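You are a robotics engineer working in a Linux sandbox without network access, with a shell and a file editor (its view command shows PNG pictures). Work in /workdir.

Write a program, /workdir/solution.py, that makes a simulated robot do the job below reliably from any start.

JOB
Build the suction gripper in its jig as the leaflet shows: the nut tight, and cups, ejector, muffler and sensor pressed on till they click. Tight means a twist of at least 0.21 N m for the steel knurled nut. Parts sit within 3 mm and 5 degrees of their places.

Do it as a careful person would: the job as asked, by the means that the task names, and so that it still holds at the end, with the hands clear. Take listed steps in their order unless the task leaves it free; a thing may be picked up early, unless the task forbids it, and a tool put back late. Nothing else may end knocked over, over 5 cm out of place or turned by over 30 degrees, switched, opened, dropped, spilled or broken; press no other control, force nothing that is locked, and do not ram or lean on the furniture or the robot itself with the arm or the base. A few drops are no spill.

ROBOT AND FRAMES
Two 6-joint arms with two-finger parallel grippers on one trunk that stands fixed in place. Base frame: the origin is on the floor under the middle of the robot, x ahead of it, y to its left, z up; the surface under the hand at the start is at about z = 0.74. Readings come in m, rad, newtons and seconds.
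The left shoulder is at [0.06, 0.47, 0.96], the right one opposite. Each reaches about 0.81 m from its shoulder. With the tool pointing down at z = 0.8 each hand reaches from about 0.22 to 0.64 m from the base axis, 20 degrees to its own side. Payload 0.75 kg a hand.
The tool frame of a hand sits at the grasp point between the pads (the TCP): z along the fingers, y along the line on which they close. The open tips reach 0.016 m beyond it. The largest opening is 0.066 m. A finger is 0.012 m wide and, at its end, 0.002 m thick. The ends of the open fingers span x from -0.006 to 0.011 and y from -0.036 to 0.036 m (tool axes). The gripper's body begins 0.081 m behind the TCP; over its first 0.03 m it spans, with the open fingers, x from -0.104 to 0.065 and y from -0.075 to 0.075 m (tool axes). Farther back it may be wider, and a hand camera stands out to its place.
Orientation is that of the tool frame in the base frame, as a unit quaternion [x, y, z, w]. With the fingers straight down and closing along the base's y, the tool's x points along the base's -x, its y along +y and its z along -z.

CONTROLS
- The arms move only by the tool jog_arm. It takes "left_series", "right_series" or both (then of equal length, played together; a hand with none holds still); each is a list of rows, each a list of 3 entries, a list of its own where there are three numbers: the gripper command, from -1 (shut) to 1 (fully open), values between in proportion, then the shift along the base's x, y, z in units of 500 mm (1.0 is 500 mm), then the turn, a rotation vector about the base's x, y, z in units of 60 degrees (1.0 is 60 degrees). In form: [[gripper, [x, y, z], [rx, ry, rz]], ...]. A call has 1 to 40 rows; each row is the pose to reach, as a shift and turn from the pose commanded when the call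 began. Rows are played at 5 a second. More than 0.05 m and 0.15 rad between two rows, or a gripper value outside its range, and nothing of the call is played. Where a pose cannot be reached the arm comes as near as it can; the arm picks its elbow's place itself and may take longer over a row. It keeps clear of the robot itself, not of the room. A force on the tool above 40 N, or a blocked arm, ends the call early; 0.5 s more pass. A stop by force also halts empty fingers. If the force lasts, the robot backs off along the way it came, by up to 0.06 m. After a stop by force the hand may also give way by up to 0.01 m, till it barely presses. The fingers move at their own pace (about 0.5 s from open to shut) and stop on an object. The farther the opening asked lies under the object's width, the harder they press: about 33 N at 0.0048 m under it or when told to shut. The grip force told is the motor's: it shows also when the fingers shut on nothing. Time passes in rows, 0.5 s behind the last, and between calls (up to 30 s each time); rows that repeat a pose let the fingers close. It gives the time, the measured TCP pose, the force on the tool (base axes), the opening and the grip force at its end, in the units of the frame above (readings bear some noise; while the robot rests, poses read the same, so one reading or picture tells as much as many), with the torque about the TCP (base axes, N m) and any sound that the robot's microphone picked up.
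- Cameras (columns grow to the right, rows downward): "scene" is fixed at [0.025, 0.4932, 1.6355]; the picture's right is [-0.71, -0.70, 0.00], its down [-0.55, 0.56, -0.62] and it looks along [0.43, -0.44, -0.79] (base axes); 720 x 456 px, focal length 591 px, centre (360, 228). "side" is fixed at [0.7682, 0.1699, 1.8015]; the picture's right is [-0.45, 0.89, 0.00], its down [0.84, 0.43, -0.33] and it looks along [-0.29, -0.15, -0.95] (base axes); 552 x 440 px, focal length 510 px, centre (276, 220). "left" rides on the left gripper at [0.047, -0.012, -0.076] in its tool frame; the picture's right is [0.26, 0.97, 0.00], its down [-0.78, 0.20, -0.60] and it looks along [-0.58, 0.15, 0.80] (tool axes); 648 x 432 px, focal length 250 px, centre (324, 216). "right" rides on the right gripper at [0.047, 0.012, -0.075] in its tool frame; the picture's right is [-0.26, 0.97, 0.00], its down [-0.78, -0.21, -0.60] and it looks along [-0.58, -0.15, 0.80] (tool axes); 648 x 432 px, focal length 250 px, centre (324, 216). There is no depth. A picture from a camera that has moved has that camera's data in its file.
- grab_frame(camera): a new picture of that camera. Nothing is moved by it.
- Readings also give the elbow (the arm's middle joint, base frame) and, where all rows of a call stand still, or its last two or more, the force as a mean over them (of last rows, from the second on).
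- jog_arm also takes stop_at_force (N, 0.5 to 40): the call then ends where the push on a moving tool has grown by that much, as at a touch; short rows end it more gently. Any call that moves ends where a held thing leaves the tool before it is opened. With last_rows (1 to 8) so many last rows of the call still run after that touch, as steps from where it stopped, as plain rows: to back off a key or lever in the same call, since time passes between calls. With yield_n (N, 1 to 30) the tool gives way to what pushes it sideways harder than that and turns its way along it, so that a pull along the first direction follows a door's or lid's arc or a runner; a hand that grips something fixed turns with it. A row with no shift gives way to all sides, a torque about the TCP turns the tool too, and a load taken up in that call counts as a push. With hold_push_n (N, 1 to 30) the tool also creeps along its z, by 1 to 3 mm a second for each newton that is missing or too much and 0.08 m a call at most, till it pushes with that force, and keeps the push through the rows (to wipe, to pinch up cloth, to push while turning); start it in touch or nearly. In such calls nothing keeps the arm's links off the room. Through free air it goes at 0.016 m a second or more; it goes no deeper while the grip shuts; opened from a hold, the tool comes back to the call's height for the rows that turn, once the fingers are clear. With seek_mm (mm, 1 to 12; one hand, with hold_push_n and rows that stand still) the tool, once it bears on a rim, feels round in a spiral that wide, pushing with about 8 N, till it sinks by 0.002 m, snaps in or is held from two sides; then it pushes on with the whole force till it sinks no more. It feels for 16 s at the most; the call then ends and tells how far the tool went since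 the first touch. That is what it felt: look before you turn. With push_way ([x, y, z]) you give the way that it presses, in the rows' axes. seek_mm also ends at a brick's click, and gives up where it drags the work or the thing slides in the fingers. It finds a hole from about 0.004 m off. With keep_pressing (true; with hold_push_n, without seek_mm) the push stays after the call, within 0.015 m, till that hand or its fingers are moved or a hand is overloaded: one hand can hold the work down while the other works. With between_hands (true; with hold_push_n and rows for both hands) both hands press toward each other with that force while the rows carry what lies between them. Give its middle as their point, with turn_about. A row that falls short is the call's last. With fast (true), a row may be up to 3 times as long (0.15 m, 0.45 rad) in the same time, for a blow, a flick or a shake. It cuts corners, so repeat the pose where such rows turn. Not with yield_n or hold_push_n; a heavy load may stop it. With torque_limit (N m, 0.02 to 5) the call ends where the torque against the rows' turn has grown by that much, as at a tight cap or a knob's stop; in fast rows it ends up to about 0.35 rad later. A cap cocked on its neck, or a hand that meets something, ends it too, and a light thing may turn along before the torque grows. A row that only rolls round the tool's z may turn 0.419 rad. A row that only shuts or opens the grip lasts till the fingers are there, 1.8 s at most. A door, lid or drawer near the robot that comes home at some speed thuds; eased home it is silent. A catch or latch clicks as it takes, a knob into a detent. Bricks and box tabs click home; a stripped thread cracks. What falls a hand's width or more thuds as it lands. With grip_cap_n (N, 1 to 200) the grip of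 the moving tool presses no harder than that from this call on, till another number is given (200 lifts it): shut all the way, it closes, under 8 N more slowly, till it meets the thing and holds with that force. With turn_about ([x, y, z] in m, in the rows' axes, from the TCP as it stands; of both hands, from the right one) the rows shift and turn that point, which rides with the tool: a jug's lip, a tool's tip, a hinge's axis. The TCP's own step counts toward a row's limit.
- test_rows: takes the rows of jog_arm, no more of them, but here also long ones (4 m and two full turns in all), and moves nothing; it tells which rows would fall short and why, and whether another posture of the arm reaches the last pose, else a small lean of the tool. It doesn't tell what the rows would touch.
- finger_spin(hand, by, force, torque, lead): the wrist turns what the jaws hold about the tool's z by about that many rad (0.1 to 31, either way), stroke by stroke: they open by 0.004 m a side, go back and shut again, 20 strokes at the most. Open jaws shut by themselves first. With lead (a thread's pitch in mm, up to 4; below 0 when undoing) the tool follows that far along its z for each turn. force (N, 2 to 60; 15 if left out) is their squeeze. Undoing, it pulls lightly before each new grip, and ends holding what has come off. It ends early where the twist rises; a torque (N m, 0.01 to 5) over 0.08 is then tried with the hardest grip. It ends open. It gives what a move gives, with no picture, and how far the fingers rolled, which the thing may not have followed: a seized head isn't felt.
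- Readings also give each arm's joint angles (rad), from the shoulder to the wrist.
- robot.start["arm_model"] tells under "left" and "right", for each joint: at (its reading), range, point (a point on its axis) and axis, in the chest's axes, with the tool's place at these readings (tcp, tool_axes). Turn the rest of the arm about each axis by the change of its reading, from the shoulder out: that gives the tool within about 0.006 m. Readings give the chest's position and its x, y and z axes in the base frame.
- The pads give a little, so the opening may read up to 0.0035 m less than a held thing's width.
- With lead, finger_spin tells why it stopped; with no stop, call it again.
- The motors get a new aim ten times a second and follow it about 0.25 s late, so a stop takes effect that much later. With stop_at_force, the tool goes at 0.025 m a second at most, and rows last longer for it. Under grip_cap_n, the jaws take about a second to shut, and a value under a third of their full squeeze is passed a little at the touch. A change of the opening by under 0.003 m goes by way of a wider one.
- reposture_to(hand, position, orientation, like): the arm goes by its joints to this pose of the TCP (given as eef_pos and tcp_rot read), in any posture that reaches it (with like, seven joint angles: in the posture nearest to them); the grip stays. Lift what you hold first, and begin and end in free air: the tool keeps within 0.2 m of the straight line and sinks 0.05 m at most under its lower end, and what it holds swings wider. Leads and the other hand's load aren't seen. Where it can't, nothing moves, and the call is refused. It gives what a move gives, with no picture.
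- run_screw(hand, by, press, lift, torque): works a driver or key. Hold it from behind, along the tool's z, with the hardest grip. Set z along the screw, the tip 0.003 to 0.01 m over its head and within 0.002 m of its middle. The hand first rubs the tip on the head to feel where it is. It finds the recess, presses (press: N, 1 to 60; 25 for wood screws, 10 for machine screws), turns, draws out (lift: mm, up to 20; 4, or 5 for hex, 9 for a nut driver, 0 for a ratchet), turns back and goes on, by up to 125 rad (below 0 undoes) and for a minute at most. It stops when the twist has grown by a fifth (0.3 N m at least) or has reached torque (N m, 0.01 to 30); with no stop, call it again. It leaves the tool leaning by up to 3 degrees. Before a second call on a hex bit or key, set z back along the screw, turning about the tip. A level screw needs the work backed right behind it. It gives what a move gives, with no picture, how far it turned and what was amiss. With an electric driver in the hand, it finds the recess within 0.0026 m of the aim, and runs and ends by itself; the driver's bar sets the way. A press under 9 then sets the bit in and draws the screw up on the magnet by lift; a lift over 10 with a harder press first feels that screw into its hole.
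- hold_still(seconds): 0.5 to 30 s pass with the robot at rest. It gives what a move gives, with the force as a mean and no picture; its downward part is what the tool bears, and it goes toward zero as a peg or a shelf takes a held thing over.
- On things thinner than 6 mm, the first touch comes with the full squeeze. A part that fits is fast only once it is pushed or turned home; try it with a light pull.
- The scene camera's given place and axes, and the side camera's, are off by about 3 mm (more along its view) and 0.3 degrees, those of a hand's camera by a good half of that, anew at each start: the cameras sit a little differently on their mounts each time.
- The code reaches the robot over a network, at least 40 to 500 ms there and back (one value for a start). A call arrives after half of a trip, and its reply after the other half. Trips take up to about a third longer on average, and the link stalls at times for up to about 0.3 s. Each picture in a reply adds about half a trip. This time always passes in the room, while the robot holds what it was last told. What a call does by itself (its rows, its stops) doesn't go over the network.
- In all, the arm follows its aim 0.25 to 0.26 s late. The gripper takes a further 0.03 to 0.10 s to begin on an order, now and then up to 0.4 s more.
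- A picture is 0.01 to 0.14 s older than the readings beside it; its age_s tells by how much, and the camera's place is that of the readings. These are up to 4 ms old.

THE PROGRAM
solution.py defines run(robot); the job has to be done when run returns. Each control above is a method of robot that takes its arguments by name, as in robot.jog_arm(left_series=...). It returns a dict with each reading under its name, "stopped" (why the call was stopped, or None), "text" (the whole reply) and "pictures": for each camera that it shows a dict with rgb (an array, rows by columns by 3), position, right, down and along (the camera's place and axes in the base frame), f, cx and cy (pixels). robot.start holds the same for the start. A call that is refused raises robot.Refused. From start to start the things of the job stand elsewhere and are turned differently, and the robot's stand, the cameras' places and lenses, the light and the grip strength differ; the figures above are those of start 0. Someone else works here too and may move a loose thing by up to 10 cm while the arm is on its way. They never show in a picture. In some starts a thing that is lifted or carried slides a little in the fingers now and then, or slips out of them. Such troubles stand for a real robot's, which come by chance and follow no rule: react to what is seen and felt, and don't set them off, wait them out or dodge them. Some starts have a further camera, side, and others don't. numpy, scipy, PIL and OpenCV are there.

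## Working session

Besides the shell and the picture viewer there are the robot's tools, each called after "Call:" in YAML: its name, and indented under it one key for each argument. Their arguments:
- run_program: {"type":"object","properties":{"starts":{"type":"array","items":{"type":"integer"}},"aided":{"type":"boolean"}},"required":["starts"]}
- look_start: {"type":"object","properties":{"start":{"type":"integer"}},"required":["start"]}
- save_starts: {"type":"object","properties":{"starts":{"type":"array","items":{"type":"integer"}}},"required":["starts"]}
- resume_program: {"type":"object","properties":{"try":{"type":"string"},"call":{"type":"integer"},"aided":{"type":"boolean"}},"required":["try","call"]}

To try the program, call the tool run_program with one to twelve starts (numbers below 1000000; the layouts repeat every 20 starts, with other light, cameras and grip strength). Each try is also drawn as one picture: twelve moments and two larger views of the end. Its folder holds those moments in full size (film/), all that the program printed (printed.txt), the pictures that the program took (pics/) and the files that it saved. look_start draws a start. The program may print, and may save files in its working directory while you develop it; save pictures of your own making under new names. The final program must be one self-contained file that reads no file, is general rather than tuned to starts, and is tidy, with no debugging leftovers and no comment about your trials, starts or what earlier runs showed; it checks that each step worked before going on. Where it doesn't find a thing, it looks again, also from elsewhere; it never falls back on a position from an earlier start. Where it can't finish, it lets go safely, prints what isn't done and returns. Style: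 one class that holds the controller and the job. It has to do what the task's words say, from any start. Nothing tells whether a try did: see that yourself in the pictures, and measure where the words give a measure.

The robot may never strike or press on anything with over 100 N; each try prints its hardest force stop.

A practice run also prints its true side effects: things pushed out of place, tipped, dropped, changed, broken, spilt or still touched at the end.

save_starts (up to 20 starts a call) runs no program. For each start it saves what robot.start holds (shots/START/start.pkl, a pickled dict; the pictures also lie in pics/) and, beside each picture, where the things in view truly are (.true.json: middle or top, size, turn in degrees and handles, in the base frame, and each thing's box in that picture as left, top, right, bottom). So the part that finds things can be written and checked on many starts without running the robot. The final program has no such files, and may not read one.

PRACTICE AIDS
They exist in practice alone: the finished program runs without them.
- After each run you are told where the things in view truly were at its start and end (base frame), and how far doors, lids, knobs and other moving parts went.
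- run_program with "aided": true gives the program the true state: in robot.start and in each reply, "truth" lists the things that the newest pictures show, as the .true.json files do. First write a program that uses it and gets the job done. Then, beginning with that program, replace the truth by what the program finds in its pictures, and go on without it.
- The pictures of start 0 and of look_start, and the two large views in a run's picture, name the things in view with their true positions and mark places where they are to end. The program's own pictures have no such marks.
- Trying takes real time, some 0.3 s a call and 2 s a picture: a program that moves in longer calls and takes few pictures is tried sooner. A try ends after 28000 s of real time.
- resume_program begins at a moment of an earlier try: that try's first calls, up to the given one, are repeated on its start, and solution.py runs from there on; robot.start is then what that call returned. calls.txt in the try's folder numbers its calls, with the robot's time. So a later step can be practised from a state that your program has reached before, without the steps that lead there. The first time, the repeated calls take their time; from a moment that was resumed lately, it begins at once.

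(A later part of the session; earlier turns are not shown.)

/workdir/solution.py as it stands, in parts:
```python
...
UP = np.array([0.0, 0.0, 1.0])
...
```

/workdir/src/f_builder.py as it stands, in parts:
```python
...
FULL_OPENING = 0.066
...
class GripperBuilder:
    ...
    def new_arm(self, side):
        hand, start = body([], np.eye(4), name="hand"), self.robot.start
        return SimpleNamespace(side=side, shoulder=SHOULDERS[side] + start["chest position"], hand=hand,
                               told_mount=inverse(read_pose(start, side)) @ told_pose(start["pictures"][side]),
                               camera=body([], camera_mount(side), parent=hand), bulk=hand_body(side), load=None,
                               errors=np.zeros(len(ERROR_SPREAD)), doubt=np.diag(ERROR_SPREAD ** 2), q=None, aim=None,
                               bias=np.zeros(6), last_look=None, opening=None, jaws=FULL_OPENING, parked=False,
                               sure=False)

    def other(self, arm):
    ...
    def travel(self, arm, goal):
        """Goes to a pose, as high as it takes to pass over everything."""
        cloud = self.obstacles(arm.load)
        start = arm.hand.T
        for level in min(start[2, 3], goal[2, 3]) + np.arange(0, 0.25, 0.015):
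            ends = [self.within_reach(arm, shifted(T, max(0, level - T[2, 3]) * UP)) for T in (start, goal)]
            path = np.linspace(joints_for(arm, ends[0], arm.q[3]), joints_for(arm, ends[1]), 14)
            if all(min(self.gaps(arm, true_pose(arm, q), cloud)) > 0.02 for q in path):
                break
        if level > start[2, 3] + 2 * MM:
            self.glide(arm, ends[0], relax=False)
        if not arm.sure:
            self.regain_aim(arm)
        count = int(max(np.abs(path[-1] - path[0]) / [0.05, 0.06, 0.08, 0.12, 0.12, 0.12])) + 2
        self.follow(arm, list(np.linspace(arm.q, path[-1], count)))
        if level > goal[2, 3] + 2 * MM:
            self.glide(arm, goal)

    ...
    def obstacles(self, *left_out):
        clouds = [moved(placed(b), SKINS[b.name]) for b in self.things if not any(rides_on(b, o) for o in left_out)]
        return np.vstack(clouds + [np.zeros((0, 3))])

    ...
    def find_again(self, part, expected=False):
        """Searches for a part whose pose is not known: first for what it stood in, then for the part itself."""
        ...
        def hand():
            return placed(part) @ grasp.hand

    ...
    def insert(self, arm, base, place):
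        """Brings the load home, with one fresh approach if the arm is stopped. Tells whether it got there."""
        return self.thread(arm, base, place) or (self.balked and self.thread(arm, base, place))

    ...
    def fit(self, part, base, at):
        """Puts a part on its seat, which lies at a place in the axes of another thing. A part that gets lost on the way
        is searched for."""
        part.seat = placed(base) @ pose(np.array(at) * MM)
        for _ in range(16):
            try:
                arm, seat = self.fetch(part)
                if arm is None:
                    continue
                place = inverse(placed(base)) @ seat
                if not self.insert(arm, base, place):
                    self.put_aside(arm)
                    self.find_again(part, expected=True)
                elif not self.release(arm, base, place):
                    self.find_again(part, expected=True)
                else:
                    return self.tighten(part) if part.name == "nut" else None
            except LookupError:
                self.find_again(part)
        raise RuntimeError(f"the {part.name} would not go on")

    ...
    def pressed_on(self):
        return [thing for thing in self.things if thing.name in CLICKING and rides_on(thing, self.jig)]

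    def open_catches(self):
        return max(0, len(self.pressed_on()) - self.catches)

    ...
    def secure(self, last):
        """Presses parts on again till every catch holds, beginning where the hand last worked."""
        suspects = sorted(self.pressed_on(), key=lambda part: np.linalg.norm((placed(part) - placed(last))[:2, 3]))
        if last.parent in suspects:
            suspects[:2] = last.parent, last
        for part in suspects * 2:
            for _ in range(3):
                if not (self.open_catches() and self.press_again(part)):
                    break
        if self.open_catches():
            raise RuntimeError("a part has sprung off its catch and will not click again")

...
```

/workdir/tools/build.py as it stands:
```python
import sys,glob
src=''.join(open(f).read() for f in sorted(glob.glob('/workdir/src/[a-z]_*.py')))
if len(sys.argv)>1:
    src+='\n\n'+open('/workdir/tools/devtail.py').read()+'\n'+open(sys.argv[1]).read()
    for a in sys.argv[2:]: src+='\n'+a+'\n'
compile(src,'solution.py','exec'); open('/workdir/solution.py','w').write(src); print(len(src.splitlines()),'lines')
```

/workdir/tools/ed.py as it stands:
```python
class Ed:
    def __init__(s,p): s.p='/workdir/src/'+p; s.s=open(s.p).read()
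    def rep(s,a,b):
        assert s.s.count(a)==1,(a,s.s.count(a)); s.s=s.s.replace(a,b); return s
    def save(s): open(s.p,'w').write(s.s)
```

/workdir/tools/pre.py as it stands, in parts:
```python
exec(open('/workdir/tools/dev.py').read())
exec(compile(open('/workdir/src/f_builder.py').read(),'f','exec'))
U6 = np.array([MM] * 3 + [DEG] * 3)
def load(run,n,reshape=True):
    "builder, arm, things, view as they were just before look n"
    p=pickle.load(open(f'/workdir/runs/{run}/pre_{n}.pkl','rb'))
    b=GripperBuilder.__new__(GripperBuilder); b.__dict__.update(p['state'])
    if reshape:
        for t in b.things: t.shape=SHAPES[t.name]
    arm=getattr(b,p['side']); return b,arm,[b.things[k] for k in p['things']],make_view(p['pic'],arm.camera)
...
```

View /workdir/v/f131.png

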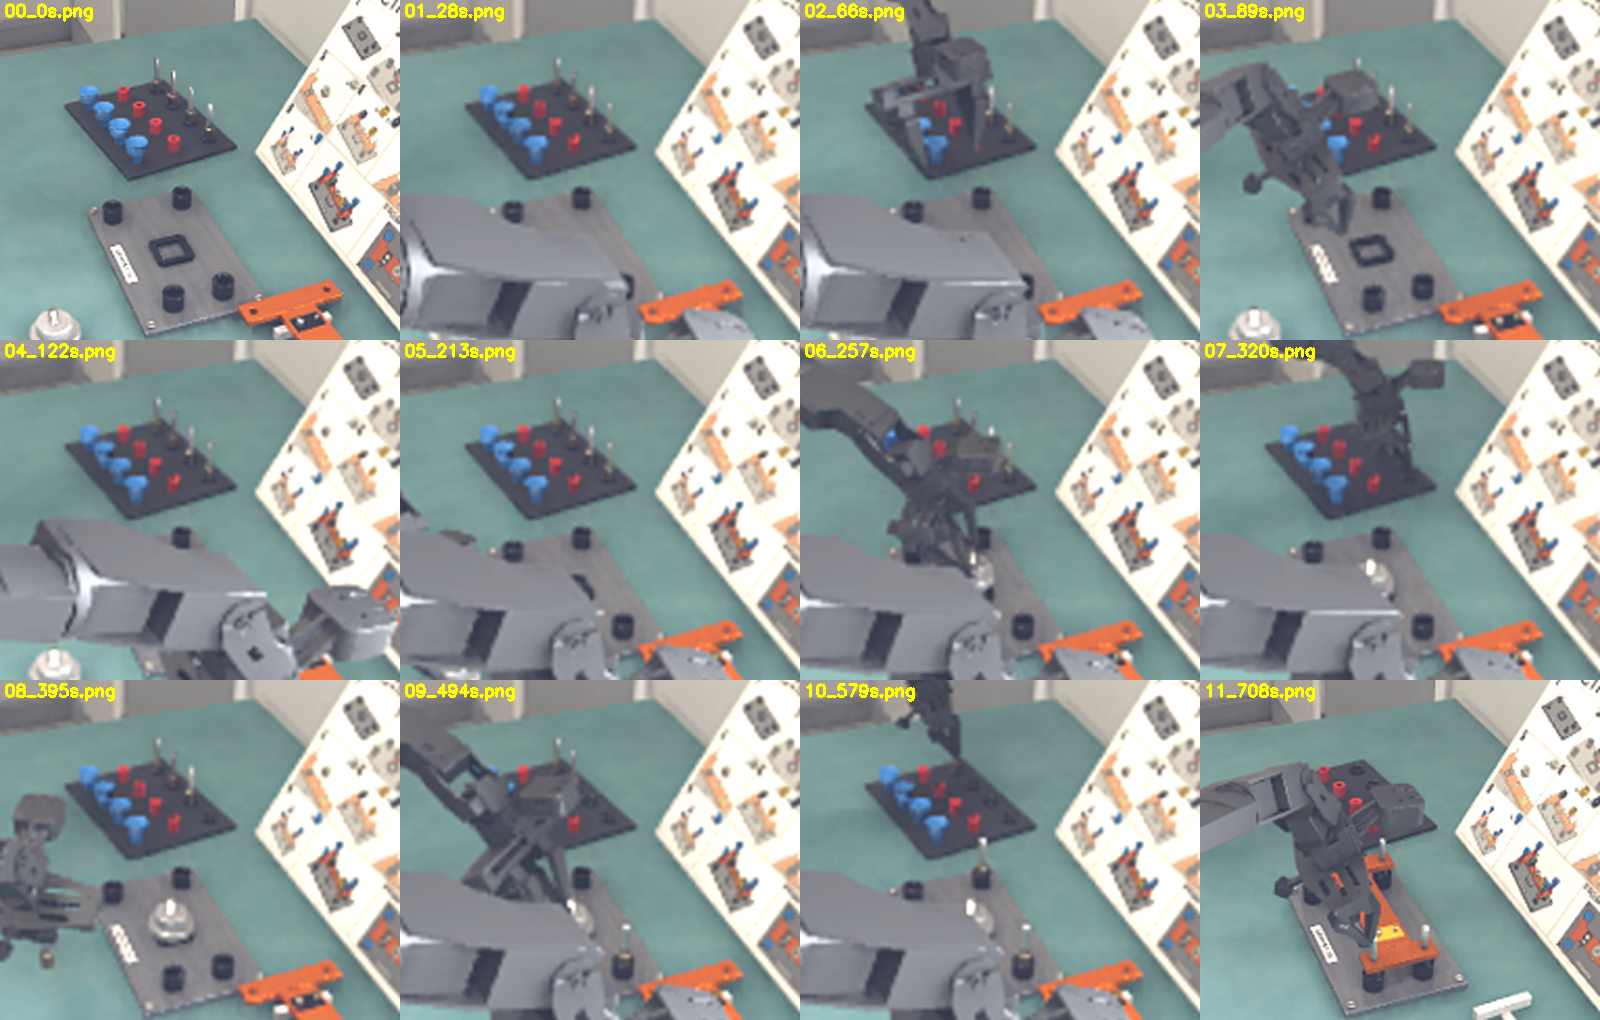

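```bash
cd /workdir && python3 - <<'EOF'
import sys; sys.path.insert(0,'tools')
from ed import Ed
e=Ed('f_builder.py')
e.rep('''        """Goes to a pose, as high as it takes to pass over everything."""
        cloud = self.obstacles(arm.load)
        start = arm.hand.T
''','''        """Goes to a pose, as high as it takes to pass over everything, even with a stem that slides onto its shaft."""
        cloud = self.obstacles(arm.load)
        if arm.load and arm.load.name == "stem":
            cloud = np.vstack([cloud, cloud + 0.015 * UP])
        start = arm.hand.T
''')
e.rep('''                               bias=np.zeros(6), last_look=None, opening=None, jaws=FULL_OPENING, parked=False,
                               sure=False)
''','''                               bias=np.zeros(6), last_look=None, opening=None, jaws=FULL_OPENING, parked=False,
                               sure=False, grasp=None, held_at=None)
''')
e.rep('''            except LookupError:
                self.find_again(part)
''','''            except LookupError as trouble:
                print(f"Looking again: {trouble}.")
                self.find_again(part)
''')
e.rep('''        suspects = sorted(self.pressed_on(), key''','''        if not self.open_catches():
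            return
        print(f"Pressing again: a catch is open after fitting the {last.name}.")
        suspects = sorted(self.pressed_on(), key''')
e.save()
EOF
python3 tools/build.py; awk 'length>120' solution.py | head; python3 -m pyflakes solution.py 2>/dev/null; diff <(cat src_039/[a-f]_*.py) solution.py; mkdir -p src_043 && cp src/*.py src_043/ && cp solution.py src_043/solution_final.txt
```

```text
2061 lines
1025c1025
<         self.clicked = False
---
>         self.clicked = self.balked = False
1040c1040
<                                sure=False)
---
>                                sure=False, grasp=None, held_at=None)
1086a1087
>             self.balked |= bool(self.reply["stopped"])
1171c1172
<             if self.reached(arm, goal, points, beside, above):
---
>             if self.reached(arm, goal, points, beside, above) or not self.nudge(arm, goal, points):
1173d1173
<             self.nudge(arm, goal, points)
1188c1188
<         """Goes to a pose, as high as it takes to pass over everything."""
---
>         """Goes to a pose, as high as it takes to pass over everything, even with a stem that slides onto its shaft."""
1189a1190,1191
>         if arm.load and arm.load.name == "stem":
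>             cloud = np.vstack([cloud, cloud + 0.015 * UP])
1396c1398
<                 self.track(view, thing, scene)
---
>                 self.track(view, arm, scene)
1418,1430c1420,1440
<     def track(self, view, part, scene):
<         """Finds the load in the fingers: where it was, unless the picture speaks plainly for a slide."""
<         fits = []
<         for shift_mm, turn_deg, slide_mm, count in ((0.6, 1.2, 0, 2), (0.8, 6, 4, 8)):
<             part.T, part.cov = part.prior, held_spread(part.prior, shift_mm, turn_deg)
<             part.cov[:3, :3] += np.outer(placed(part)[2, :3], placed(part)[2, :3]) * (slide_mm * MM) ** 2
<             align(view, [part], [part], scene, count)
<             refine([(view, visible_edges(view, [part], scene))], [part], [part.prior], (1, 0.7, 0.7))
<             fits.append((self.evidence(view, part, scene), part.T))
<         (stayed, part.T), (slid, T) = fits
<         if slid > max(stayed + 0.04, 0.33):
<             part.T = part.prior = T
<         part.cov = held_spread(part.prior, 0.6, 1.2)
---
>     def fit_load(self, view, part, scene, drop_mm, loose):
>         """Fits the load to a picture, from some way below where it was. Gives the merit and the pose."""
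>         shift_mm, turn_deg, slide_mm, count = (0.8, 6, 4, 8) if loose else (0.6, 1.2, 0, 2)
>         part.T = start = shifted(part.prior, -drop_mm * MM * part.parent.T[2, :3])
>         part.cov = held_spread(start, shift_mm, turn_deg)
>         part.cov[:3, :3] += np.outer(placed(part)[2, :3], placed(part)[2, :3]) * (slide_mm * MM) ** 2
>         align(view, [part], [part], scene, count)
>         refine([(view, visible_edges(view, [part], scene))], [part], [start], (1, 0.7, 0.7))
>         return self.evidence(view, part, scene), part.T
> 
>     def track(self, view, arm, scene):
>         """Finds the load in the fingers: where it was, unless the picture speaks plainly for a slide. It is sought
>         further down if the jaws have closed on a thinner piece of it."""
>         part, thinner = arm.load, arm.opening < arm.held_at - 4 * MM
>         stayed, here = self.fit_load(view, part, scene, 0, False)
>         slid, there = max((self.fit_load(view, part, scene, drop, True) for drop in range(0, 41 if thinner else 1, 8)),
>                           key=lambda fit: fit[0])
>         if slid > (0.3 if thinner else max(stayed + 0.04, 0.33)):
>             here = part.prior = there
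>             arm.held_at = arm.opening if slid > 0.45 else arm.held_at
>         part.T, part.cov = here, held_spread(part.prior, 0.6, 1.2)
1679c1689
<         arm.load, arm.grasp, part.found_at = part, grasp, []
---
>         arm.load, arm.grasp, arm.held_at, part.found_at = part, grasp, arm.opening, []
1730c1740
<         while stalls < 3 and not self.clicked:
---
>         while stalls < 3 and not (self.clicked or self.balked):
1758c1768,1769
<         self.bear(arm, self.short_step(arm, over(-3 * MM), holes, 2 * MM), 0.6 * how.force)
---
>         if not self.balked:
>             self.bear(arm, self.short_step(arm, over(-3 * MM), holes, 2 * MM), 0.6 * how.force)
1760c1771
<         if self.height_of(part, seat()) > entry - 1 * MM and short > 0.5 * MM:
---
>         if not self.balked and self.height_of(part, seat()) > entry - 1 * MM and short > 0.5 * MM:
1763,1764c1774,1776
<     def insert(self, arm, base, place):
<         """Threads the load into its guides and brings it home at a place on a base. Tells whether it got there."""
---
>     def thread(self, arm, base, place):
>         """Threads the load into its guides and brings it home at a place on a base. Tells whether it got there; if
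>         not, as after a stop, it is lifted out again."""
1774c1786
<         self.clicked = False
---
>         self.clicked = self.balked = False
1777c1789
<             if not self.can_reach(arm, shifted(seat(), entry * UP) @ inverse(part.T)):
---
>             if self.balked or not self.can_reach(arm, shifted(seat(), entry * UP) @ inverse(part.T)):
1791a1804,1807
>     def insert(self, arm, base, place):
>         """Brings the load home, with one fresh approach if the arm is stopped. Tells whether it got there."""
>         return self.thread(arm, base, place) or (self.balked and self.thread(arm, base, place))
> 
1911c1927,1928
<             except LookupError:
---
>             except LookupError as trouble:
>                 print(f"Looking again: {trouble}.")
1936a1954,1956
>         if not self.open_catches():
>             return
>         print(f"Pressing again: a catch is open after fitting the {last.name}.")
```

Call:
run_program:
  starts: [224,225,226,227,228,229,230,231,232,233,234,235]
  aided: false

```text
start 224: the program ran to its end; ended at 2592 s after 1052 calls; force stops 0; side effects: none; picture: runs/043_start224/film.png
truly, at the start (base frame, m): round tool flange middle [0.451, -0.141, 0.767], turned -114.0 degrees; orange gripper frame middle [0.604, -0.194, 0.761], turned -94.0 degrees; steel cup stem middle [0.582, 0.397, 0.779], turned -117.0 degrees; red spring sleeve middle [0.528, 0.424, 0.758], turned -117.0 degrees; steel cup stem middle [0.557, 0.348, 0.779], turned -117.0 degrees; red spring sleeve middle [0.504, 0.375, 0.758], turned -117.0 degrees; steel cup stem middle [0.533, 0.299, 0.779], turned -117.0 degrees; red spring sleeve middle [0.479, 0.326, 0.758], turned -117.0 degrees; steel cup stem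 middle [0.508, 0.25, 0.779], turned -117.0 degrees; red spring sleeve middle [0.455, 0.276, 0.758], turned -117.0 degrees; blue suction cup middle [0.475, 0.451, 0.764], turned -117.0 degrees; blue suction cup middle [0.45, 0.402, 0.764], turned -117.0 degrees; blue suction cup middle [0.426, 0.352, 0.764], turned -117.0 degrees; blue suction cup middle [0.401, 0.303, 0.764], turned -117.0 degrees; steel knurled nut middle [0.388, -0.227, 0.747], turned -96.0 degrees; black vacuum ejector middle [0.483, -0.212, 0.752], turned -103.0 degrees
truly, at the end (base frame, m): round tool flange middle [0.535, 0.03, 0.777], turned 179.0 degrees; orange gripper frame middle [0.536, 0.031, 0.791], turned -90.0 degrees; steel cup stem middle [0.487, 0.12, 0.793], turned -146.0 degrees; red spring sleeve middle [0.488, 0.12, 0.802], turned -153.0 degrees; steel cup stem middle [0.583, 0.12, 0.793], turned -134.0 degrees; red spring sleeve middle [0.584, 0.12, 0.802], turned -137.0 degrees; steel cup stem middle [0.504, -0.059, 0.793], turned -147.0 degrees; red spring sleeve middle [0.504, -0.06, 0.802], turned -151.0 degrees; steel cup stem middle [0.566, -0.06, 0.793], turned -147.0 degrees; red spring sleeve middle [0.566, -0.06, 0.802], turned -146.0 degrees; blue suction cup middle [0.474, 0.451, 0.764], turned -117.0 degrees; blue suction cup middle [0.583, 0.12, 0.828], turned -119.0 degrees; blue suction cup middle [0.504, -0.059, 0.828], turned -164.0 degrees; blue suction cup middle [0.566, -0.06, 0.828], turned -163.0 degrees; steel knurled nut middle [0.535, 0.03, 0.799], turned -89.0 degrees; black vacuum ejector middle [0.53, 0.083, 0.805], turned -90.0 degrees
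Looking again: the ejector was not where it should be.
Pressing again: a catch is open after fitting the cup.
Stopped: a part has sprung off its catch and will not click again. Not done: cup, cup.

start 225: the program ran to its end; ended at 2204 s after 878 calls; force stops 0; side effects: none; picture: runs/043_start225/film.png
truly, at the start (base frame, m): round tool flange middle [0.374, -0.103, 0.767], turned -92.0 degrees; orange gripper frame middle [0.617, -0.193, 0.761], turned -89.0 degrees; steel cup stem middle [0.55, 0.368, 0.779], turned -96.0 degrees; red spring sleeve middle [0.49, 0.374, 0.758], turned -96.0 degrees; steel cup stem middle [0.545, 0.314, 0.779], turned -96.0 degrees; red spring sleeve middle [0.485, 0.32, 0.758], turned -96.0 degrees; steel cup stem middle [0.539, 0.259, 0.779], turned -96.0 degrees; red spring sleeve middle [0.479, 0.265, 0.758], turned -96.0 degrees; steel cup stem middle [0.534, 0.204, 0.779], turned -96.0 degrees; red spring sleeve middle [0.474, 0.21, 0.758], turned -96.0 degrees; blue suction cup middle [0.431, 0.38, 0.764], turned -96.0 degrees; blue suction cup middle [0.425, 0.326, 0.764], turned -96.0 degrees; blue suction cup middle [0.42, 0.271, 0.764], turned -96.0 degrees; blue suction cup middle [0.414, 0.216, 0.764], turned -96.0 degrees; steel knurled nut middle [0.501, -0.204, 0.747], turned -97.0 degrees; black vacuum ejector middle [0.457, -0.273, 0.752], turned -90.0 degrees
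truly, at the end (base frame, m): round tool flange middle [0.535, 0.03, 0.777], turned -91.0 degrees; orange gripper frame middle [0.535, 0.03, 0.791], turned -90.0 degrees; steel cup stem middle [0.487, 0.12, 0.793], turned -124.0 degrees; red spring sleeve middle [0.487, 0.12, 0.802], turned -120.0 degrees; steel cup stem middle [0.583, 0.12, 0.793], turned -123.0 degrees; red spring sleeve middle [0.583, 0.12, 0.802], turned -120.0 degrees; steel cup stem middle [0.504, -0.06, 0.793], turned -147.0 degrees; red spring sleeve middle [0.504, -0.06, 0.802], turned -147.0 degrees; steel cup stem middle [0.566, -0.06, 0.793], turned -148.0 degrees; red spring sleeve middle [0.566, -0.06, 0.802], turned -134.0 degrees; blue suction cup middle [0.487, 0.12, 0.828], turned -120.0 degrees; blue suction cup middle [0.583, 0.12, 0.828], turned -120.0 degrees; blue suction cup middle [0.504, -0.06, 0.828], turned -153.0 degrees; blue suction cup middle [0.566, -0.06, 0.828], turned -134.0 degrees; steel knurled nut middle [0.535, 0.03, 0.799], turned 178.0 degrees; black vacuum ejector middle [0.529, 0.082, 0.805], turned -91.0 degrees
Looking again: the flange was not where it should be.
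Built: the nut withstood 0.50 N m and 7 catches hold.

start 226: the program ran to its end; ended at 2105 s after 923 calls; force stops 0; side effects: none; picture: runs/043_start226/film.png
truly, at the start (base frame, m): round tool flange middle [0.38, -0.101, 0.767], turned -61.0 degrees; orange gripper frame middle [0.615, -0.211, 0.761], turned -100.0 degrees; steel cup stem middle [0.592, 0.43, 0.779], turned -80.0 degrees; red spring sleeve middle [0.533, 0.42, 0.758], turned -80.0 degrees; steel cup stem middle [0.601, 0.376, 0.779], turned -80.0 degrees; red spring sleeve middle [0.542, 0.366, 0.758], turned -80.0 degrees; steel cup stem middle [0.611, 0.322, 0.779], turned -80.0 degrees; red spring sleeve middle [0.552, 0.312, 0.758], turned -80.0 degrees; steel cup stem middle [0.62, 0.268, 0.779], turned -80.0 degrees; red spring sleeve middle [0.561, 0.258, 0.758], turned -80.0 degrees; blue suction cup middle [0.474, 0.41, 0.764], turned -80.0 degrees; blue suction cup middle [0.483, 0.356, 0.764], turned -80.0 degrees; blue suction cup middle [0.492, 0.302, 0.764], turned -80.0 degrees; blue suction cup middle [0.502, 0.248, 0.764], turned -80.0 degrees; steel knurled nut middle [0.478, -0.178, 0.747], turned -104.0 degrees; black vacuum ejector middle [0.473, -0.259, 0.752], turned -104.0 degrees
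truly, at the end (base frame, m): round tool flange middle [0.535, 0.03, 0.777], turned 0.0 degrees; orange gripper frame middle [0.535, 0.03, 0.791], turned -90.0 degrees; steel cup stem middle [0.487, 0.12, 0.793], turned -121.0 degrees; red spring sleeve middle [0.487, 0.12, 0.802], turned -120.0 degrees; steel cup stem middle [0.583, 0.12, 0.793], turned -104.0 degrees; red spring sleeve middle [0.583, 0.121, 0.802], turned -102.0 degrees; steel cup stem middle [0.504, -0.06, 0.793], turned -134.0 degrees; red spring sleeve middle [0.504, -0.06, 0.802], turned -133.0 degrees; steel cup stem middle [0.566, -0.06, 0.793], turned -135.0 degrees; red spring sleeve middle [0.566, -0.06, 0.802], turned -134.0 degrees; blue suction cup middle [0.487, 0.12, 0.828], turned -121.0 degrees; blue suction cup middle [0.583, 0.12, 0.828], turned -89.0 degrees; blue suction cup middle [0.504, -0.06, 0.828], turned -134.0 degrees; blue suction cup middle [0.566, -0.06, 0.828], turned -135.0 degrees; steel knurled nut middle [0.535, 0.03, 0.799], turned 177.0 degrees; black vacuum ejector middle [0.529, 0.082, 0.805], turned -91.0 degrees
Looking again: the ejector slipped out of the fingers.
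Looking again: the ejector slipped out of the fingers.
Built: the nut withstood 0.39 N m and 7 catches hold.

start 227: the program ran to its end; ended at 1905 s after 875 calls; force stops 0; side effects: none; picture: runs/043_start227/film.png
truly, at the start (base frame, m): round tool flange middle [0.42, -0.123, 0.767], turned -57.0 degrees; orange gripper frame middle [0.622, -0.192, 0.761], turned -95.0 degrees; steel cup stem middle [0.556, 0.423, 0.779], turned -69.0 degrees; red spring sleeve middle [0.499, 0.401, 0.758], turned -69.0 degrees; steel cup stem middle [0.575, 0.371, 0.779], turned -69.0 degrees; red spring sleeve middle [0.519, 0.35, 0.758], turned -69.0 degrees; steel cup stem middle [0.594, 0.32, 0.779], turned -69.0 degrees; red spring sleeve middle [0.538, 0.298, 0.758], turned -69.0 degrees; steel cup stem middle [0.614, 0.268, 0.779], turned -69.0 degrees; red spring sleeve middle [0.558, 0.247, 0.758], turned -69.0 degrees; blue suction cup middle [0.443, 0.38, 0.764], turned -69.0 degrees; blue suction cup middle [0.463, 0.329, 0.764], turned -69.0 degrees; blue suction cup middle [0.482, 0.277, 0.764], turned -69.0 degrees; blue suction cup middle [0.502, 0.226, 0.764], turned -69.0 degrees; steel knurled nut middle [0.458, -0.21, 0.747], turned -91.0 degrees; black vacuum ejector middle [0.381, -0.23, 0.752], turned -83.0 degrees
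truly, at the end (base frame, m): round tool flange middle [0.535, 0.03, 0.777], turned -1.0 degrees; orange gripper frame middle [0.534, 0.03, 0.791], turned -90.0 degrees; steel cup stem middle [0.487, 0.12, 0.793], turned -101.0 degrees; red spring sleeve middle [0.486, 0.12, 0.802], turned -105.0 degrees; steel cup stem middle [0.583, 0.12, 0.793], turned -91.0 degrees; red spring sleeve middle [0.583, 0.12, 0.802], turned -90.0 degrees; steel cup stem middle [0.504, -0.06, 0.793], turned -124.0 degrees; red spring sleeve middle [0.504, -0.06, 0.802], turned -103.0 degrees; steel cup stem middle [0.566, -0.06, 0.793], turned -139.0 degrees; red spring sleeve middle [0.566, -0.06, 0.802], turned -121.0 degrees; blue suction cup middle [0.487, 0.12, 0.828], turned -105.0 degrees; blue suction cup middle [0.583, 0.12, 0.828], turned -77.0 degrees; blue suction cup middle [0.504, -0.06, 0.828], turned -120.0 degrees; blue suction cup middle [0.566, -0.06, 0.828], turned -124.0 degrees; steel knurled nut middle [0.535, 0.03, 0.799], turned -5.0 degrees; black vacuum ejector middle [0.528, 0.082, 0.805], turned -90.0 degrees
Pressing again: a catch is open after fitting the muffler.
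Built: the nut withstood 0.42 N m and 7 catches hold.

start 228: the program ran to its end; ended at 1379 s after 405 calls; force stops 0; side effects: none; picture: runs/043_start228/film.png
truly, at the start (base frame, m): round tool flange middle [0.465, -0.146, 0.767], turned -97.0 degrees; orange gripper frame middle [0.631, -0.243, 0.761], turned -97.0 degrees; steel cup stem middle [0.469, 0.423, 0.779], turned -63.0 degrees; red spring sleeve middle [0.415, 0.395, 0.758], turned -63.0 degrees; steel cup stem middle [0.494, 0.374, 0.779], turned -63.0 degrees; red spring sleeve middle [0.441, 0.346, 0.758], turned -63.0 degrees; steel cup stem middle [0.519, 0.325, 0.779], turned -63.0 degrees; red spring sleeve middle [0.466, 0.298, 0.758], turned -63.0 degrees; steel cup stem middle [0.545, 0.276, 0.779], turned -63.0 degrees; red spring sleeve middle [0.491, 0.249, 0.758], turned -63.0 degrees; blue suction cup middle [0.362, 0.368, 0.764], turned -63.0 degrees; blue suction cup middle [0.387, 0.319, 0.764], turned -63.0 degrees; blue suction cup middle [0.413, 0.27, 0.764], turned -63.0 degrees; blue suction cup middle [0.438, 0.221, 0.764], turned -63.0 degrees; steel knurled nut middle [0.366, -0.171, 0.747], turned -57.0 degrees; black vacuum ejector middle [0.426, -0.275, 0.752], turned -76.0 degrees
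truly, at the end (base frame, m): round tool flange middle [0.535, 0.03, 0.777], turned 180.0 degrees; orange gripper frame middle [0.272, -0.12, 0.749], turned -62.0 degrees; steel cup stem middle [0.487, 0.12, 0.793], turned -102.0 degrees; red spring sleeve middle [0.415, 0.395, 0.758], turned -62.0 degrees; steel cup stem middle [0.583, 0.12, 0.793], turned -87.0 degrees; red spring sleeve middle [0.44, 0.347, 0.758], turned -62.0 degrees; steel cup stem middle [0.499, -0.06, 0.794], turned -123.0 degrees; red spring sleeve middle [0.466, 0.298, 0.758], turned -62.0 degrees; steel cup stem middle [0.551, -0.003, 0.757], turned -83.0 degrees; red spring sleeve middle [0.491, 0.249, 0.758], turned -62.0 degrees; blue suction cup middle [0.361, 0.368, 0.764], turned -62.0 degrees; blue suction cup middle [0.387, 0.319, 0.764], turned -62.0 degrees; blue suction cup middle [0.412, 0.27, 0.764], turned -62.0 degrees; blue suction cup middle [0.438, 0.221, 0.764], turned -62.0 degrees; steel knurled nut middle [0.361, -0.172, 0.748], turned -54.0 degrees; black vacuum ejector middle [0.426, -0.275, 0.752], turned -76.0 degrees
Looking again: the flange was not where it should be.
Stopped: the frame was not found. Not done: frame, nut, ejector, sensor, muffler, sleeve, sleeve, sleeve, sleeve, cup, cup, cup, cup.

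start 229: the program ran to its end; ended at 1951 s after 821 calls; force stops 0; side effects: none; picture: runs/043_start229/film.png
truly, at the start (base frame, m): round tool flange middle [0.401, -0.111, 0.767], turned -86.0 degrees; orange gripper frame middle [0.645, -0.187, 0.761], turned -84.0 degrees; steel cup stem middle [0.623, 0.379, 0.779], turned -120.0 degrees; red spring sleeve middle [0.571, 0.409, 0.758], turned -120.0 degrees; steel cup stem middle [0.595, 0.331, 0.779], turned -120.0 degrees; red spring sleeve middle [0.543, 0.361, 0.758], turned -120.0 degrees; steel cup stem middle [0.568, 0.284, 0.779], turned -120.0 degrees; red spring sleeve middle [0.516, 0.313, 0.758], turned -120.0 degrees; steel cup stem middle [0.54, 0.236, 0.779], turned -120.0 degrees; red spring sleeve middle [0.488, 0.266, 0.758], turned -120.0 degrees; blue suction cup middle [0.519, 0.439, 0.764], turned -120.0 degrees; blue suction cup middle [0.491, 0.391, 0.764], turned -120.0 degrees; blue suction cup middle [0.464, 0.343, 0.764], turned -120.0 degrees; blue suction cup middle [0.436, 0.296, 0.764], turned -120.0 degrees; steel knurled nut middle [0.47, -0.142, 0.747], turned -95.0 degrees; black vacuum ejector middle [0.491, -0.294, 0.752], turned -89.0 degrees
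truly, at the end (base frame, m): round tool flange middle [0.535, 0.03, 0.777], turned -91.0 degrees; orange gripper frame middle [0.535, 0.031, 0.791], turned -90.0 degrees; steel cup stem middle [0.487, 0.12, 0.793], turned -148.0 degrees; red spring sleeve middle [0.487, 0.12, 0.802], turned -150.0 degrees; steel cup stem middle [0.583, 0.12, 0.793], turned -140.0 degrees; red spring sleeve middle [0.583, 0.12, 0.802], turned -134.0 degrees; steel cup stem middle [0.504, -0.06, 0.793], turned -179.0 degrees; red spring sleeve middle [0.504, -0.06, 0.802], turned 180.0 degrees; steel cup stem middle [0.566, -0.06, 0.793], turned -166.0 degrees; red spring sleeve middle [0.566, -0.06, 0.802], turned -167.0 degrees; blue suction cup middle [0.487, 0.12, 0.828], turned -165.0 degrees; blue suction cup middle [0.583, 0.12, 0.828], turned -135.0 degrees; blue suction cup middle [0.504, -0.06, 0.828], turned 179.0 degrees; blue suction cup middle [0.566, -0.06, 0.828], turned -163.0 degrees; steel knurled nut middle [0.535, 0.03, 0.799], turned -176.0 degrees; black vacuum ejector middle [0.529, 0.083, 0.805], turned -91.0 degrees
Built: the nut withstood 0.40 N m and 7 catches hold.

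start 230: the program ran to its end; ended at 2138 s after 838 calls; force stops 0; side effects: none; picture: runs/043_start230/film.png
truly, at the start (base frame, m): round tool flange middle [0.381, -0.128, 0.767], turned -94.0 degrees; orange gripper frame middle [0.618, -0.174, 0.761], turned -81.0 degrees; steel cup stem middle [0.681, 0.43, 0.779], turned -89.0 degrees; red spring sleeve middle [0.621, 0.429, 0.758], turned -89.0 degrees; steel cup stem middle [0.682, 0.375, 0.779], turned -89.0 degrees; red spring sleeve middle [0.622, 0.374, 0.758], turned -89.0 degrees; steel cup stem middle [0.682, 0.32, 0.779], turned -89.0 degrees; red spring sleeve middle [0.622, 0.319, 0.758], turned -89.0 degrees; steel cup stem middle [0.683, 0.265, 0.779], turned -89.0 degrees; red spring sleeve middle [0.623, 0.264, 0.758], turned -89.0 degrees; blue suction cup middle [0.561, 0.429, 0.764], turned -89.0 degrees; blue suction cup middle [0.562, 0.374, 0.764], turned -89.0 degrees; blue suction cup middle [0.562, 0.319, 0.764], turned -89.0 degrees; blue suction cup middle [0.563, 0.264, 0.764], turned -89.0 degrees; steel knurled nut middle [0.389, -0.241, 0.747], turned -106.0 degrees; black vacuum ejector middle [0.475, -0.217, 0.752], turned -124.0 degrees
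truly, at the end (base frame, m): round tool flange middle [0.577, 0.091, 0.77], turned 26.0 degrees; orange gripper frame middle [0.534, 0.03, 0.791], turned -90.0 degrees; steel cup stem middle [0.487, 0.12, 0.793], turned -130.0 degrees; red spring sleeve middle [0.618, 0.43, 0.758], turned -90.0 degrees; steel cup stem middle [0.582, 0.12, 0.793], turned -104.0 degrees; red spring sleeve middle [0.618, 0.375, 0.758], turned -90.0 degrees; steel cup stem middle [0.504, -0.06, 0.793], turned -125.0 degrees; red spring sleeve middle [0.619, 0.32, 0.758], turned -89.0 degrees; steel cup stem middle [0.533, -0.016, 0.758], turned 124.0 degrees; red spring sleeve middle [0.62, 0.265, 0.758], turned -89.0 degrees; blue suction cup middle [0.558, 0.43, 0.764], turned -90.0 degrees; blue suction cup middle [0.558, 0.375, 0.764], turned -90.0 degrees; blue suction cup middle [0.559, 0.32, 0.764], turned -90.0 degrees; blue suction cup middle [0.559, 0.264, 0.764], turned -89.0 degrees; steel knurled nut middle [0.533, 0.032, 0.799], turned 103.0 degrees; black vacuum ejector middle [0.475, -0.217, 0.752], turned -124.0 degrees
Looking again: the frame slipped out of the fingers.
Stopped: the nut would not go on. Not done: nut, ejector, sensor, muffler, sleeve, sleeve, sleeve, sleeve, cup, cup, cup, cup.

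start 231: the program ran to its end; ended at 1791 s after 856 calls; force stops 0; side effects: none; picture: runs/043_start231/film.png
truly, at the start (base frame, m): round tool flange middle [0.363, -0.063, 0.767], turned -119.0 degrees; orange gripper frame middle [0.634, -0.198, 0.761], turned -87.0 degrees; steel cup stem middle [0.656, 0.424, 0.779], turned -82.0 degrees; red spring sleeve middle [0.597, 0.415, 0.758], turned -82.0 degrees; steel cup stem middle [0.664, 0.369, 0.779], turned -82.0 degrees; red spring sleeve middle [0.605, 0.361, 0.758], turned -82.0 degrees; steel cup stem middle [0.672, 0.315, 0.779], turned -82.0 degrees; red spring sleeve middle [0.613, 0.306, 0.758], turned -82.0 degrees; steel cup stem middle [0.68, 0.26, 0.779], turned -82.0 degrees; red spring sleeve middle [0.621, 0.252, 0.758], turned -82.0 degrees; blue suction cup middle [0.538, 0.406, 0.764], turned -82.0 degrees; blue suction cup middle [0.546, 0.352, 0.764], turned -82.0 degrees; blue suction cup middle [0.553, 0.298, 0.764], turned -82.0 degrees; blue suction cup middle [0.561, 0.243, 0.764], turned -82.0 degrees; steel knurled nut middle [0.456, -0.154, 0.747], turned -105.0 degrees; black vacuum ejector middle [0.474, -0.252, 0.752], turned -132.0 degrees
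truly, at the end (base frame, m): round tool flange middle [0.535, 0.03, 0.777], turned -91.0 degrees; orange gripper frame middle [0.535, 0.03, 0.791], turned -90.0 degrees; steel cup stem middle [0.487, 0.12, 0.793], turned -125.0 degrees; red spring sleeve middle [0.486, 0.121, 0.802], turned -120.0 degrees; steel cup stem middle [0.583, 0.12, 0.793], turned -104.0 degrees; red spring sleeve middle [0.584, 0.12, 0.802], turned -103.0 degrees; steel cup stem middle [0.504, -0.06, 0.793], turned -102.0 degrees; red spring sleeve middle [0.503, -0.06, 0.802], turned -135.0 degrees; steel cup stem middle [0.566, -0.06, 0.793], turned -125.0 degrees; red spring sleeve middle [0.566, -0.06, 0.802], turned -134.0 degrees; blue suction cup middle [0.487, 0.12, 0.828], turned -120.0 degrees; blue suction cup middle [0.583, 0.12, 0.828], turned -89.0 degrees; blue suction cup middle [0.504, -0.06, 0.828], turned -131.0 degrees; blue suction cup middle [0.566, -0.06, 0.828], turned -134.0 degrees; steel knurled nut middle [0.535, 0.03, 0.799], turned -125.0 degrees; black vacuum ejector middle [0.529, 0.082, 0.805], turned -91.0 degrees
Looking again: the nut slipped out of the fingers.
Built: the nut withstood 0.48 N m and 7 catches hold.

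start 232: the program ran to its end; ended at 1871 s after 803 calls; force stops 0; side effects: none; picture: runs/043_start232/film.png
truly, at the start (base frame, m): round tool flange middle [0.482, -0.16, 0.767], turned -104.0 degrees; orange gripper frame middle [0.594, -0.211, 0.761], turned -90.0 degrees; steel cup stem middle [0.615, 0.451, 0.779], turned -80.0 degrees; red spring sleeve middle [0.556, 0.441, 0.758], turned -80.0 degrees; steel cup stem middle [0.624, 0.397, 0.779], turned -80.0 degrees; red spring sleeve middle [0.565, 0.387, 0.758], turned -80.0 degrees; steel cup stem middle [0.634, 0.343, 0.779], turned -80.0 degrees; red spring sleeve middle [0.575, 0.333, 0.758], turned -80.0 degrees; steel cup stem middle [0.643, 0.289, 0.779], turned -80.0 degrees; red spring sleeve middle [0.584, 0.278, 0.758], turned -80.0 degrees; blue suction cup middle [0.497, 0.431, 0.764], turned -80.0 degrees; blue suction cup middle [0.506, 0.376, 0.764], turned -80.0 degrees; blue suction cup middle [0.516, 0.322, 0.764], turned -80.0 degrees; blue suction cup middle [0.525, 0.268, 0.764], turned -80.0 degrees; steel knurled nut middle [0.402, -0.146, 0.747], turned -114.0 degrees; black vacuum ejector middle [0.459, -0.229, 0.752], turned -87.0 degrees
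truly, at the end (base frame, m): round tool flange middle [0.535, 0.03, 0.777], turned 180.0 degrees; orange gripper frame middle [0.535, 0.031, 0.791], turned -90.0 degrees; steel cup stem middle [0.487, 0.12, 0.793], turned -122.0 degrees; red spring sleeve middle [0.486, 0.121, 0.802], turned -120.0 degrees; steel cup stem middle [0.583, 0.12, 0.793], turned -103.0 degrees; red spring sleeve middle [0.583, 0.12, 0.802], turned -101.0 degrees; steel cup stem middle [0.504, -0.06, 0.793], turned -120.0 degrees; red spring sleeve middle [0.504, -0.06, 0.802], turned -120.0 degrees; steel cup stem middle [0.566, -0.06, 0.793], turned -122.0 degrees; red spring sleeve middle [0.566, -0.06, 0.802], turned -118.0 degrees; blue suction cup middle [0.487, 0.12, 0.828], turned -120.0 degrees; blue suction cup middle [0.583, 0.12, 0.828], turned -105.0 degrees; blue suction cup middle [0.504, -0.06, 0.828], turned -119.0 degrees; blue suction cup middle [0.566, -0.06, 0.828], turned -119.0 degrees; steel knurled nut middle [0.535, 0.03, 0.799], turned -126.0 degrees; black vacuum ejector middle [0.529, 0.083, 0.805], turned -90.0 degrees
Built: the nut withstood 0.55 N m and 7 catches hold.

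start 233: the program ran to its end; ended at 1902 s after 835 calls; force stops 0; side effects: none; picture: runs/043_start233/film.png
truly, at the start (base frame, m): round tool flange middle [0.352, -0.017, 0.767], turned -84.0 degrees; orange gripper frame middle [0.632, -0.178, 0.761], turned -77.0 degrees; steel cup stem middle [0.572, 0.434, 0.779], turned -60.0 degrees; red spring sleeve middle [0.52, 0.404, 0.758], turned -60.0 degrees; steel cup stem middle [0.599, 0.386, 0.779], turned -60.0 degrees; red spring sleeve middle [0.547, 0.356, 0.758], turned -60.0 degrees; steel cup stem middle [0.627, 0.339, 0.779], turned -60.0 degrees; red spring sleeve middle [0.575, 0.309, 0.758], turned -60.0 degrees; steel cup stem middle [0.654, 0.291, 0.779], turned -60.0 degrees; red spring sleeve middle [0.602, 0.261, 0.758], turned -60.0 degrees; blue suction cup middle [0.468, 0.374, 0.764], turned -60.0 degrees; blue suction cup middle [0.495, 0.326, 0.764], turned -60.0 degrees; blue suction cup middle [0.523, 0.279, 0.764], turned -60.0 degrees; blue suction cup middle [0.55, 0.231, 0.764], turned -60.0 degrees; steel knurled nut middle [0.51, -0.206, 0.747], turned -92.0 degrees; black vacuum ejector middle [0.36, -0.192, 0.752], turned -99.0 degrees
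truly, at the end (base frame, m): round tool flange middle [0.535, 0.03, 0.777], turned -90.0 degrees; orange gripper frame middle [0.535, 0.03, 0.791], turned -90.0 degrees; steel cup stem middle [0.487, 0.12, 0.793], turned -104.0 degrees; red spring sleeve middle [0.487, 0.12, 0.802], turned -105.0 degrees; steel cup stem middle [0.583, 0.12, 0.793], turned -91.0 degrees; red spring sleeve middle [0.583, 0.12, 0.802], turned -71.0 degrees; steel cup stem middle [0.504, -0.06, 0.793], turned -102.0 degrees; red spring sleeve middle [0.504, -0.06, 0.802], turned -138.0 degrees; steel cup stem middle [0.566, -0.06, 0.793], turned -136.0 degrees; red spring sleeve middle [0.566, -0.06, 0.802], turned -120.0 degrees; blue suction cup middle [0.487, 0.12, 0.828], turned -91.0 degrees; blue suction cup middle [0.583, 0.12, 0.828], turned -75.0 degrees; blue suction cup middle [0.504, -0.06, 0.828], turned 131.0 degrees; blue suction cup middle [0.566, -0.06, 0.828], turned -105.0 degrees; steel knurled nut middle [0.535, 0.03, 0.799], turned -37.0 degrees; black vacuum ejector middle [0.528, 0.082, 0.805], turned -90.0 degrees
Pressing again: a catch is open after fitting the muffler.
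Looking again: the cup was not where it should be.
Built: the nut withstood 0.42 N m and 7 catches hold.

start 234: the program ran to its end; ended at 1925 s after 849 calls; force stops 0; side effects: none; picture: runs/043_start234/film.png
truly, at the start (base frame, m): round tool flange middle [0.487, -0.164, 0.767], turned -86.0 degrees; orange gripper frame middle [0.619, -0.215, 0.761], turned -75.0 degrees; steel cup stem middle [0.45, 0.375, 0.779], turned -68.0 degrees; red spring sleeve middle [0.395, 0.353, 0.758], turned -68.0 degrees; steel cup stem middle [0.471, 0.324, 0.779], turned -68.0 degrees; red spring sleeve middle [0.415, 0.302, 0.758], turned -68.0 degrees; steel cup stem middle [0.491, 0.273, 0.779], turned -68.0 degrees; red spring sleeve middle [0.436, 0.251, 0.758], turned -68.0 degrees; steel cup stem middle [0.512, 0.222, 0.779], turned -68.0 degrees; red spring sleeve middle [0.456, 0.2, 0.758], turned -68.0 degrees; blue suction cup middle [0.339, 0.331, 0.764], turned -68.0 degrees; blue suction cup middle [0.359, 0.28, 0.764], turned -68.0 degrees; blue suction cup middle [0.38, 0.229, 0.764], turned -68.0 degrees; blue suction cup middle [0.401, 0.178, 0.764], turned -68.0 degrees; steel knurled nut middle [0.385, -0.231, 0.747], turned -91.0 degrees; black vacuum ejector middle [0.386, -0.284, 0.752], turned -71.0 degrees
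truly, at the end (base frame, m): round tool flange middle [0.535, 0.03, 0.777], turned 179.0 degrees; orange gripper frame middle [0.534, 0.03, 0.791], turned -90.0 degrees; red spring sleeve middle [0.486, 0.12, 0.802], turned -89.0 degrees; steel cup stem middle [0.583, 0.12, 0.793], turned -91.0 degrees; red spring sleeve middle [0.582, 0.12, 0.802], turned -73.0 degrees; steel cup stem middle [0.504, -0.06, 0.793], turned -122.0 degrees; red spring sleeve middle [0.504, -0.06, 0.802], turned -103.0 degrees; steel cup stem middle [0.566, -0.06, 0.793], turned -102.0 degrees; red spring sleeve middle [0.566, -0.06, 0.802], turned -104.0 degrees; blue suction cup middle [0.487, 0.12, 0.828], turned -91.0 degrees; blue suction cup middle [0.583, 0.12, 0.828], turned -76.0 degrees; blue suction cup middle [0.504, -0.06, 0.828], turned -106.0 degrees; blue suction cup middle [0.566, -0.06, 0.828], turned -104.0 degrees; steel knurled nut middle [0.535, 0.03, 0.799], turned -85.0 degrees; black vacuum ejector middle [0.528, 0.082, 0.805], turned -90.0 degrees; yellow vacuum sensor middle [0.534, -0.022, 0.805], turned -89.0 degrees
Pressing again: a catch is open after fitting the muffler.
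Built: the nut withstood 0.47 N m and 7 catches hold.

start 235: the program ran to its end; ended at 2285 s after 869 calls; force stops 0; side effects: none; picture: runs/043_start235/film.png
truly, at the start (base frame, m): round tool flange middle [0.364, -0.115, 0.767], turned -57.0 degrees; orange gripper frame middle [0.62, -0.24, 0.761], turned -107.0 degrees; steel cup stem middle [0.644, 0.372, 0.779], turned -122.0 degrees; red spring sleeve middle [0.593, 0.404, 0.758], turned -122.0 degrees; steel cup stem middle [0.615, 0.325, 0.779], turned -122.0 degrees; red spring sleeve middle [0.564, 0.357, 0.758], turned -122.0 degrees; steel cup stem middle [0.586, 0.278, 0.779], turned -122.0 degrees; red spring sleeve middle [0.535, 0.31, 0.758], turned -122.0 degrees; steel cup stem middle [0.557, 0.232, 0.779], turned -122.0 degrees; red spring sleeve middle [0.506, 0.263, 0.758], turned -122.0 degrees; blue suction cup middle [0.542, 0.435, 0.764], turned -122.0 degrees; blue suction cup middle [0.513, 0.388, 0.764], turned -122.0 degrees; blue suction cup middle [0.484, 0.342, 0.764], turned -122.0 degrees; blue suction cup middle [0.455, 0.295, 0.764], turned -122.0 degrees; steel knurled nut middle [0.467, -0.224, 0.747], turned -64.0 degrees; black vacuum ejector middle [0.367, -0.226, 0.752], turned -66.0 degrees
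truly, at the end (base frame, m): round tool flange middle [0.535, 0.03, 0.777], turned -1.0 degrees; orange gripper frame middle [0.535, 0.03, 0.791], turned -90.0 degrees; steel cup stem middle [0.487, 0.12, 0.793], turned -147.0 degrees; red spring sleeve middle [0.487, 0.12, 0.802], turned -150.0 degrees; steel cup stem middle [0.583, 0.12, 0.793], turned -134.0 degrees; red spring sleeve middle [0.583, 0.12, 0.802], turned -137.0 degrees; steel cup stem middle [0.504, -0.06, 0.793], turned -169.0 degrees; red spring sleeve middle [0.505, -0.06, 0.802], turned -166.0 degrees; steel cup stem middle [0.566, -0.06, 0.793], turned -168.0 degrees; red spring sleeve middle [0.566, -0.06, 0.802], turned -165.0 degrees; blue suction cup middle [0.487, 0.12, 0.828], turned -165.0 degrees; blue suction cup middle [0.583, 0.12, 0.828], turned -135.0 degrees; blue suction cup middle [0.504, -0.06, 0.828], turned -165.0 degrees; blue suction cup middle [0.566, -0.06, 0.828], turned -166.0 degrees; steel knurled nut middle [0.535, 0.03, 0.799], turned 1.0 degrees; black vacuum ejector middle [0.529, 0.082, 0.805], turned -90.0 degrees
Pressing again: a catch is open after fitting the muffler.
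Built: the nut withstood 0.40 N m and 7 catches hold.
```

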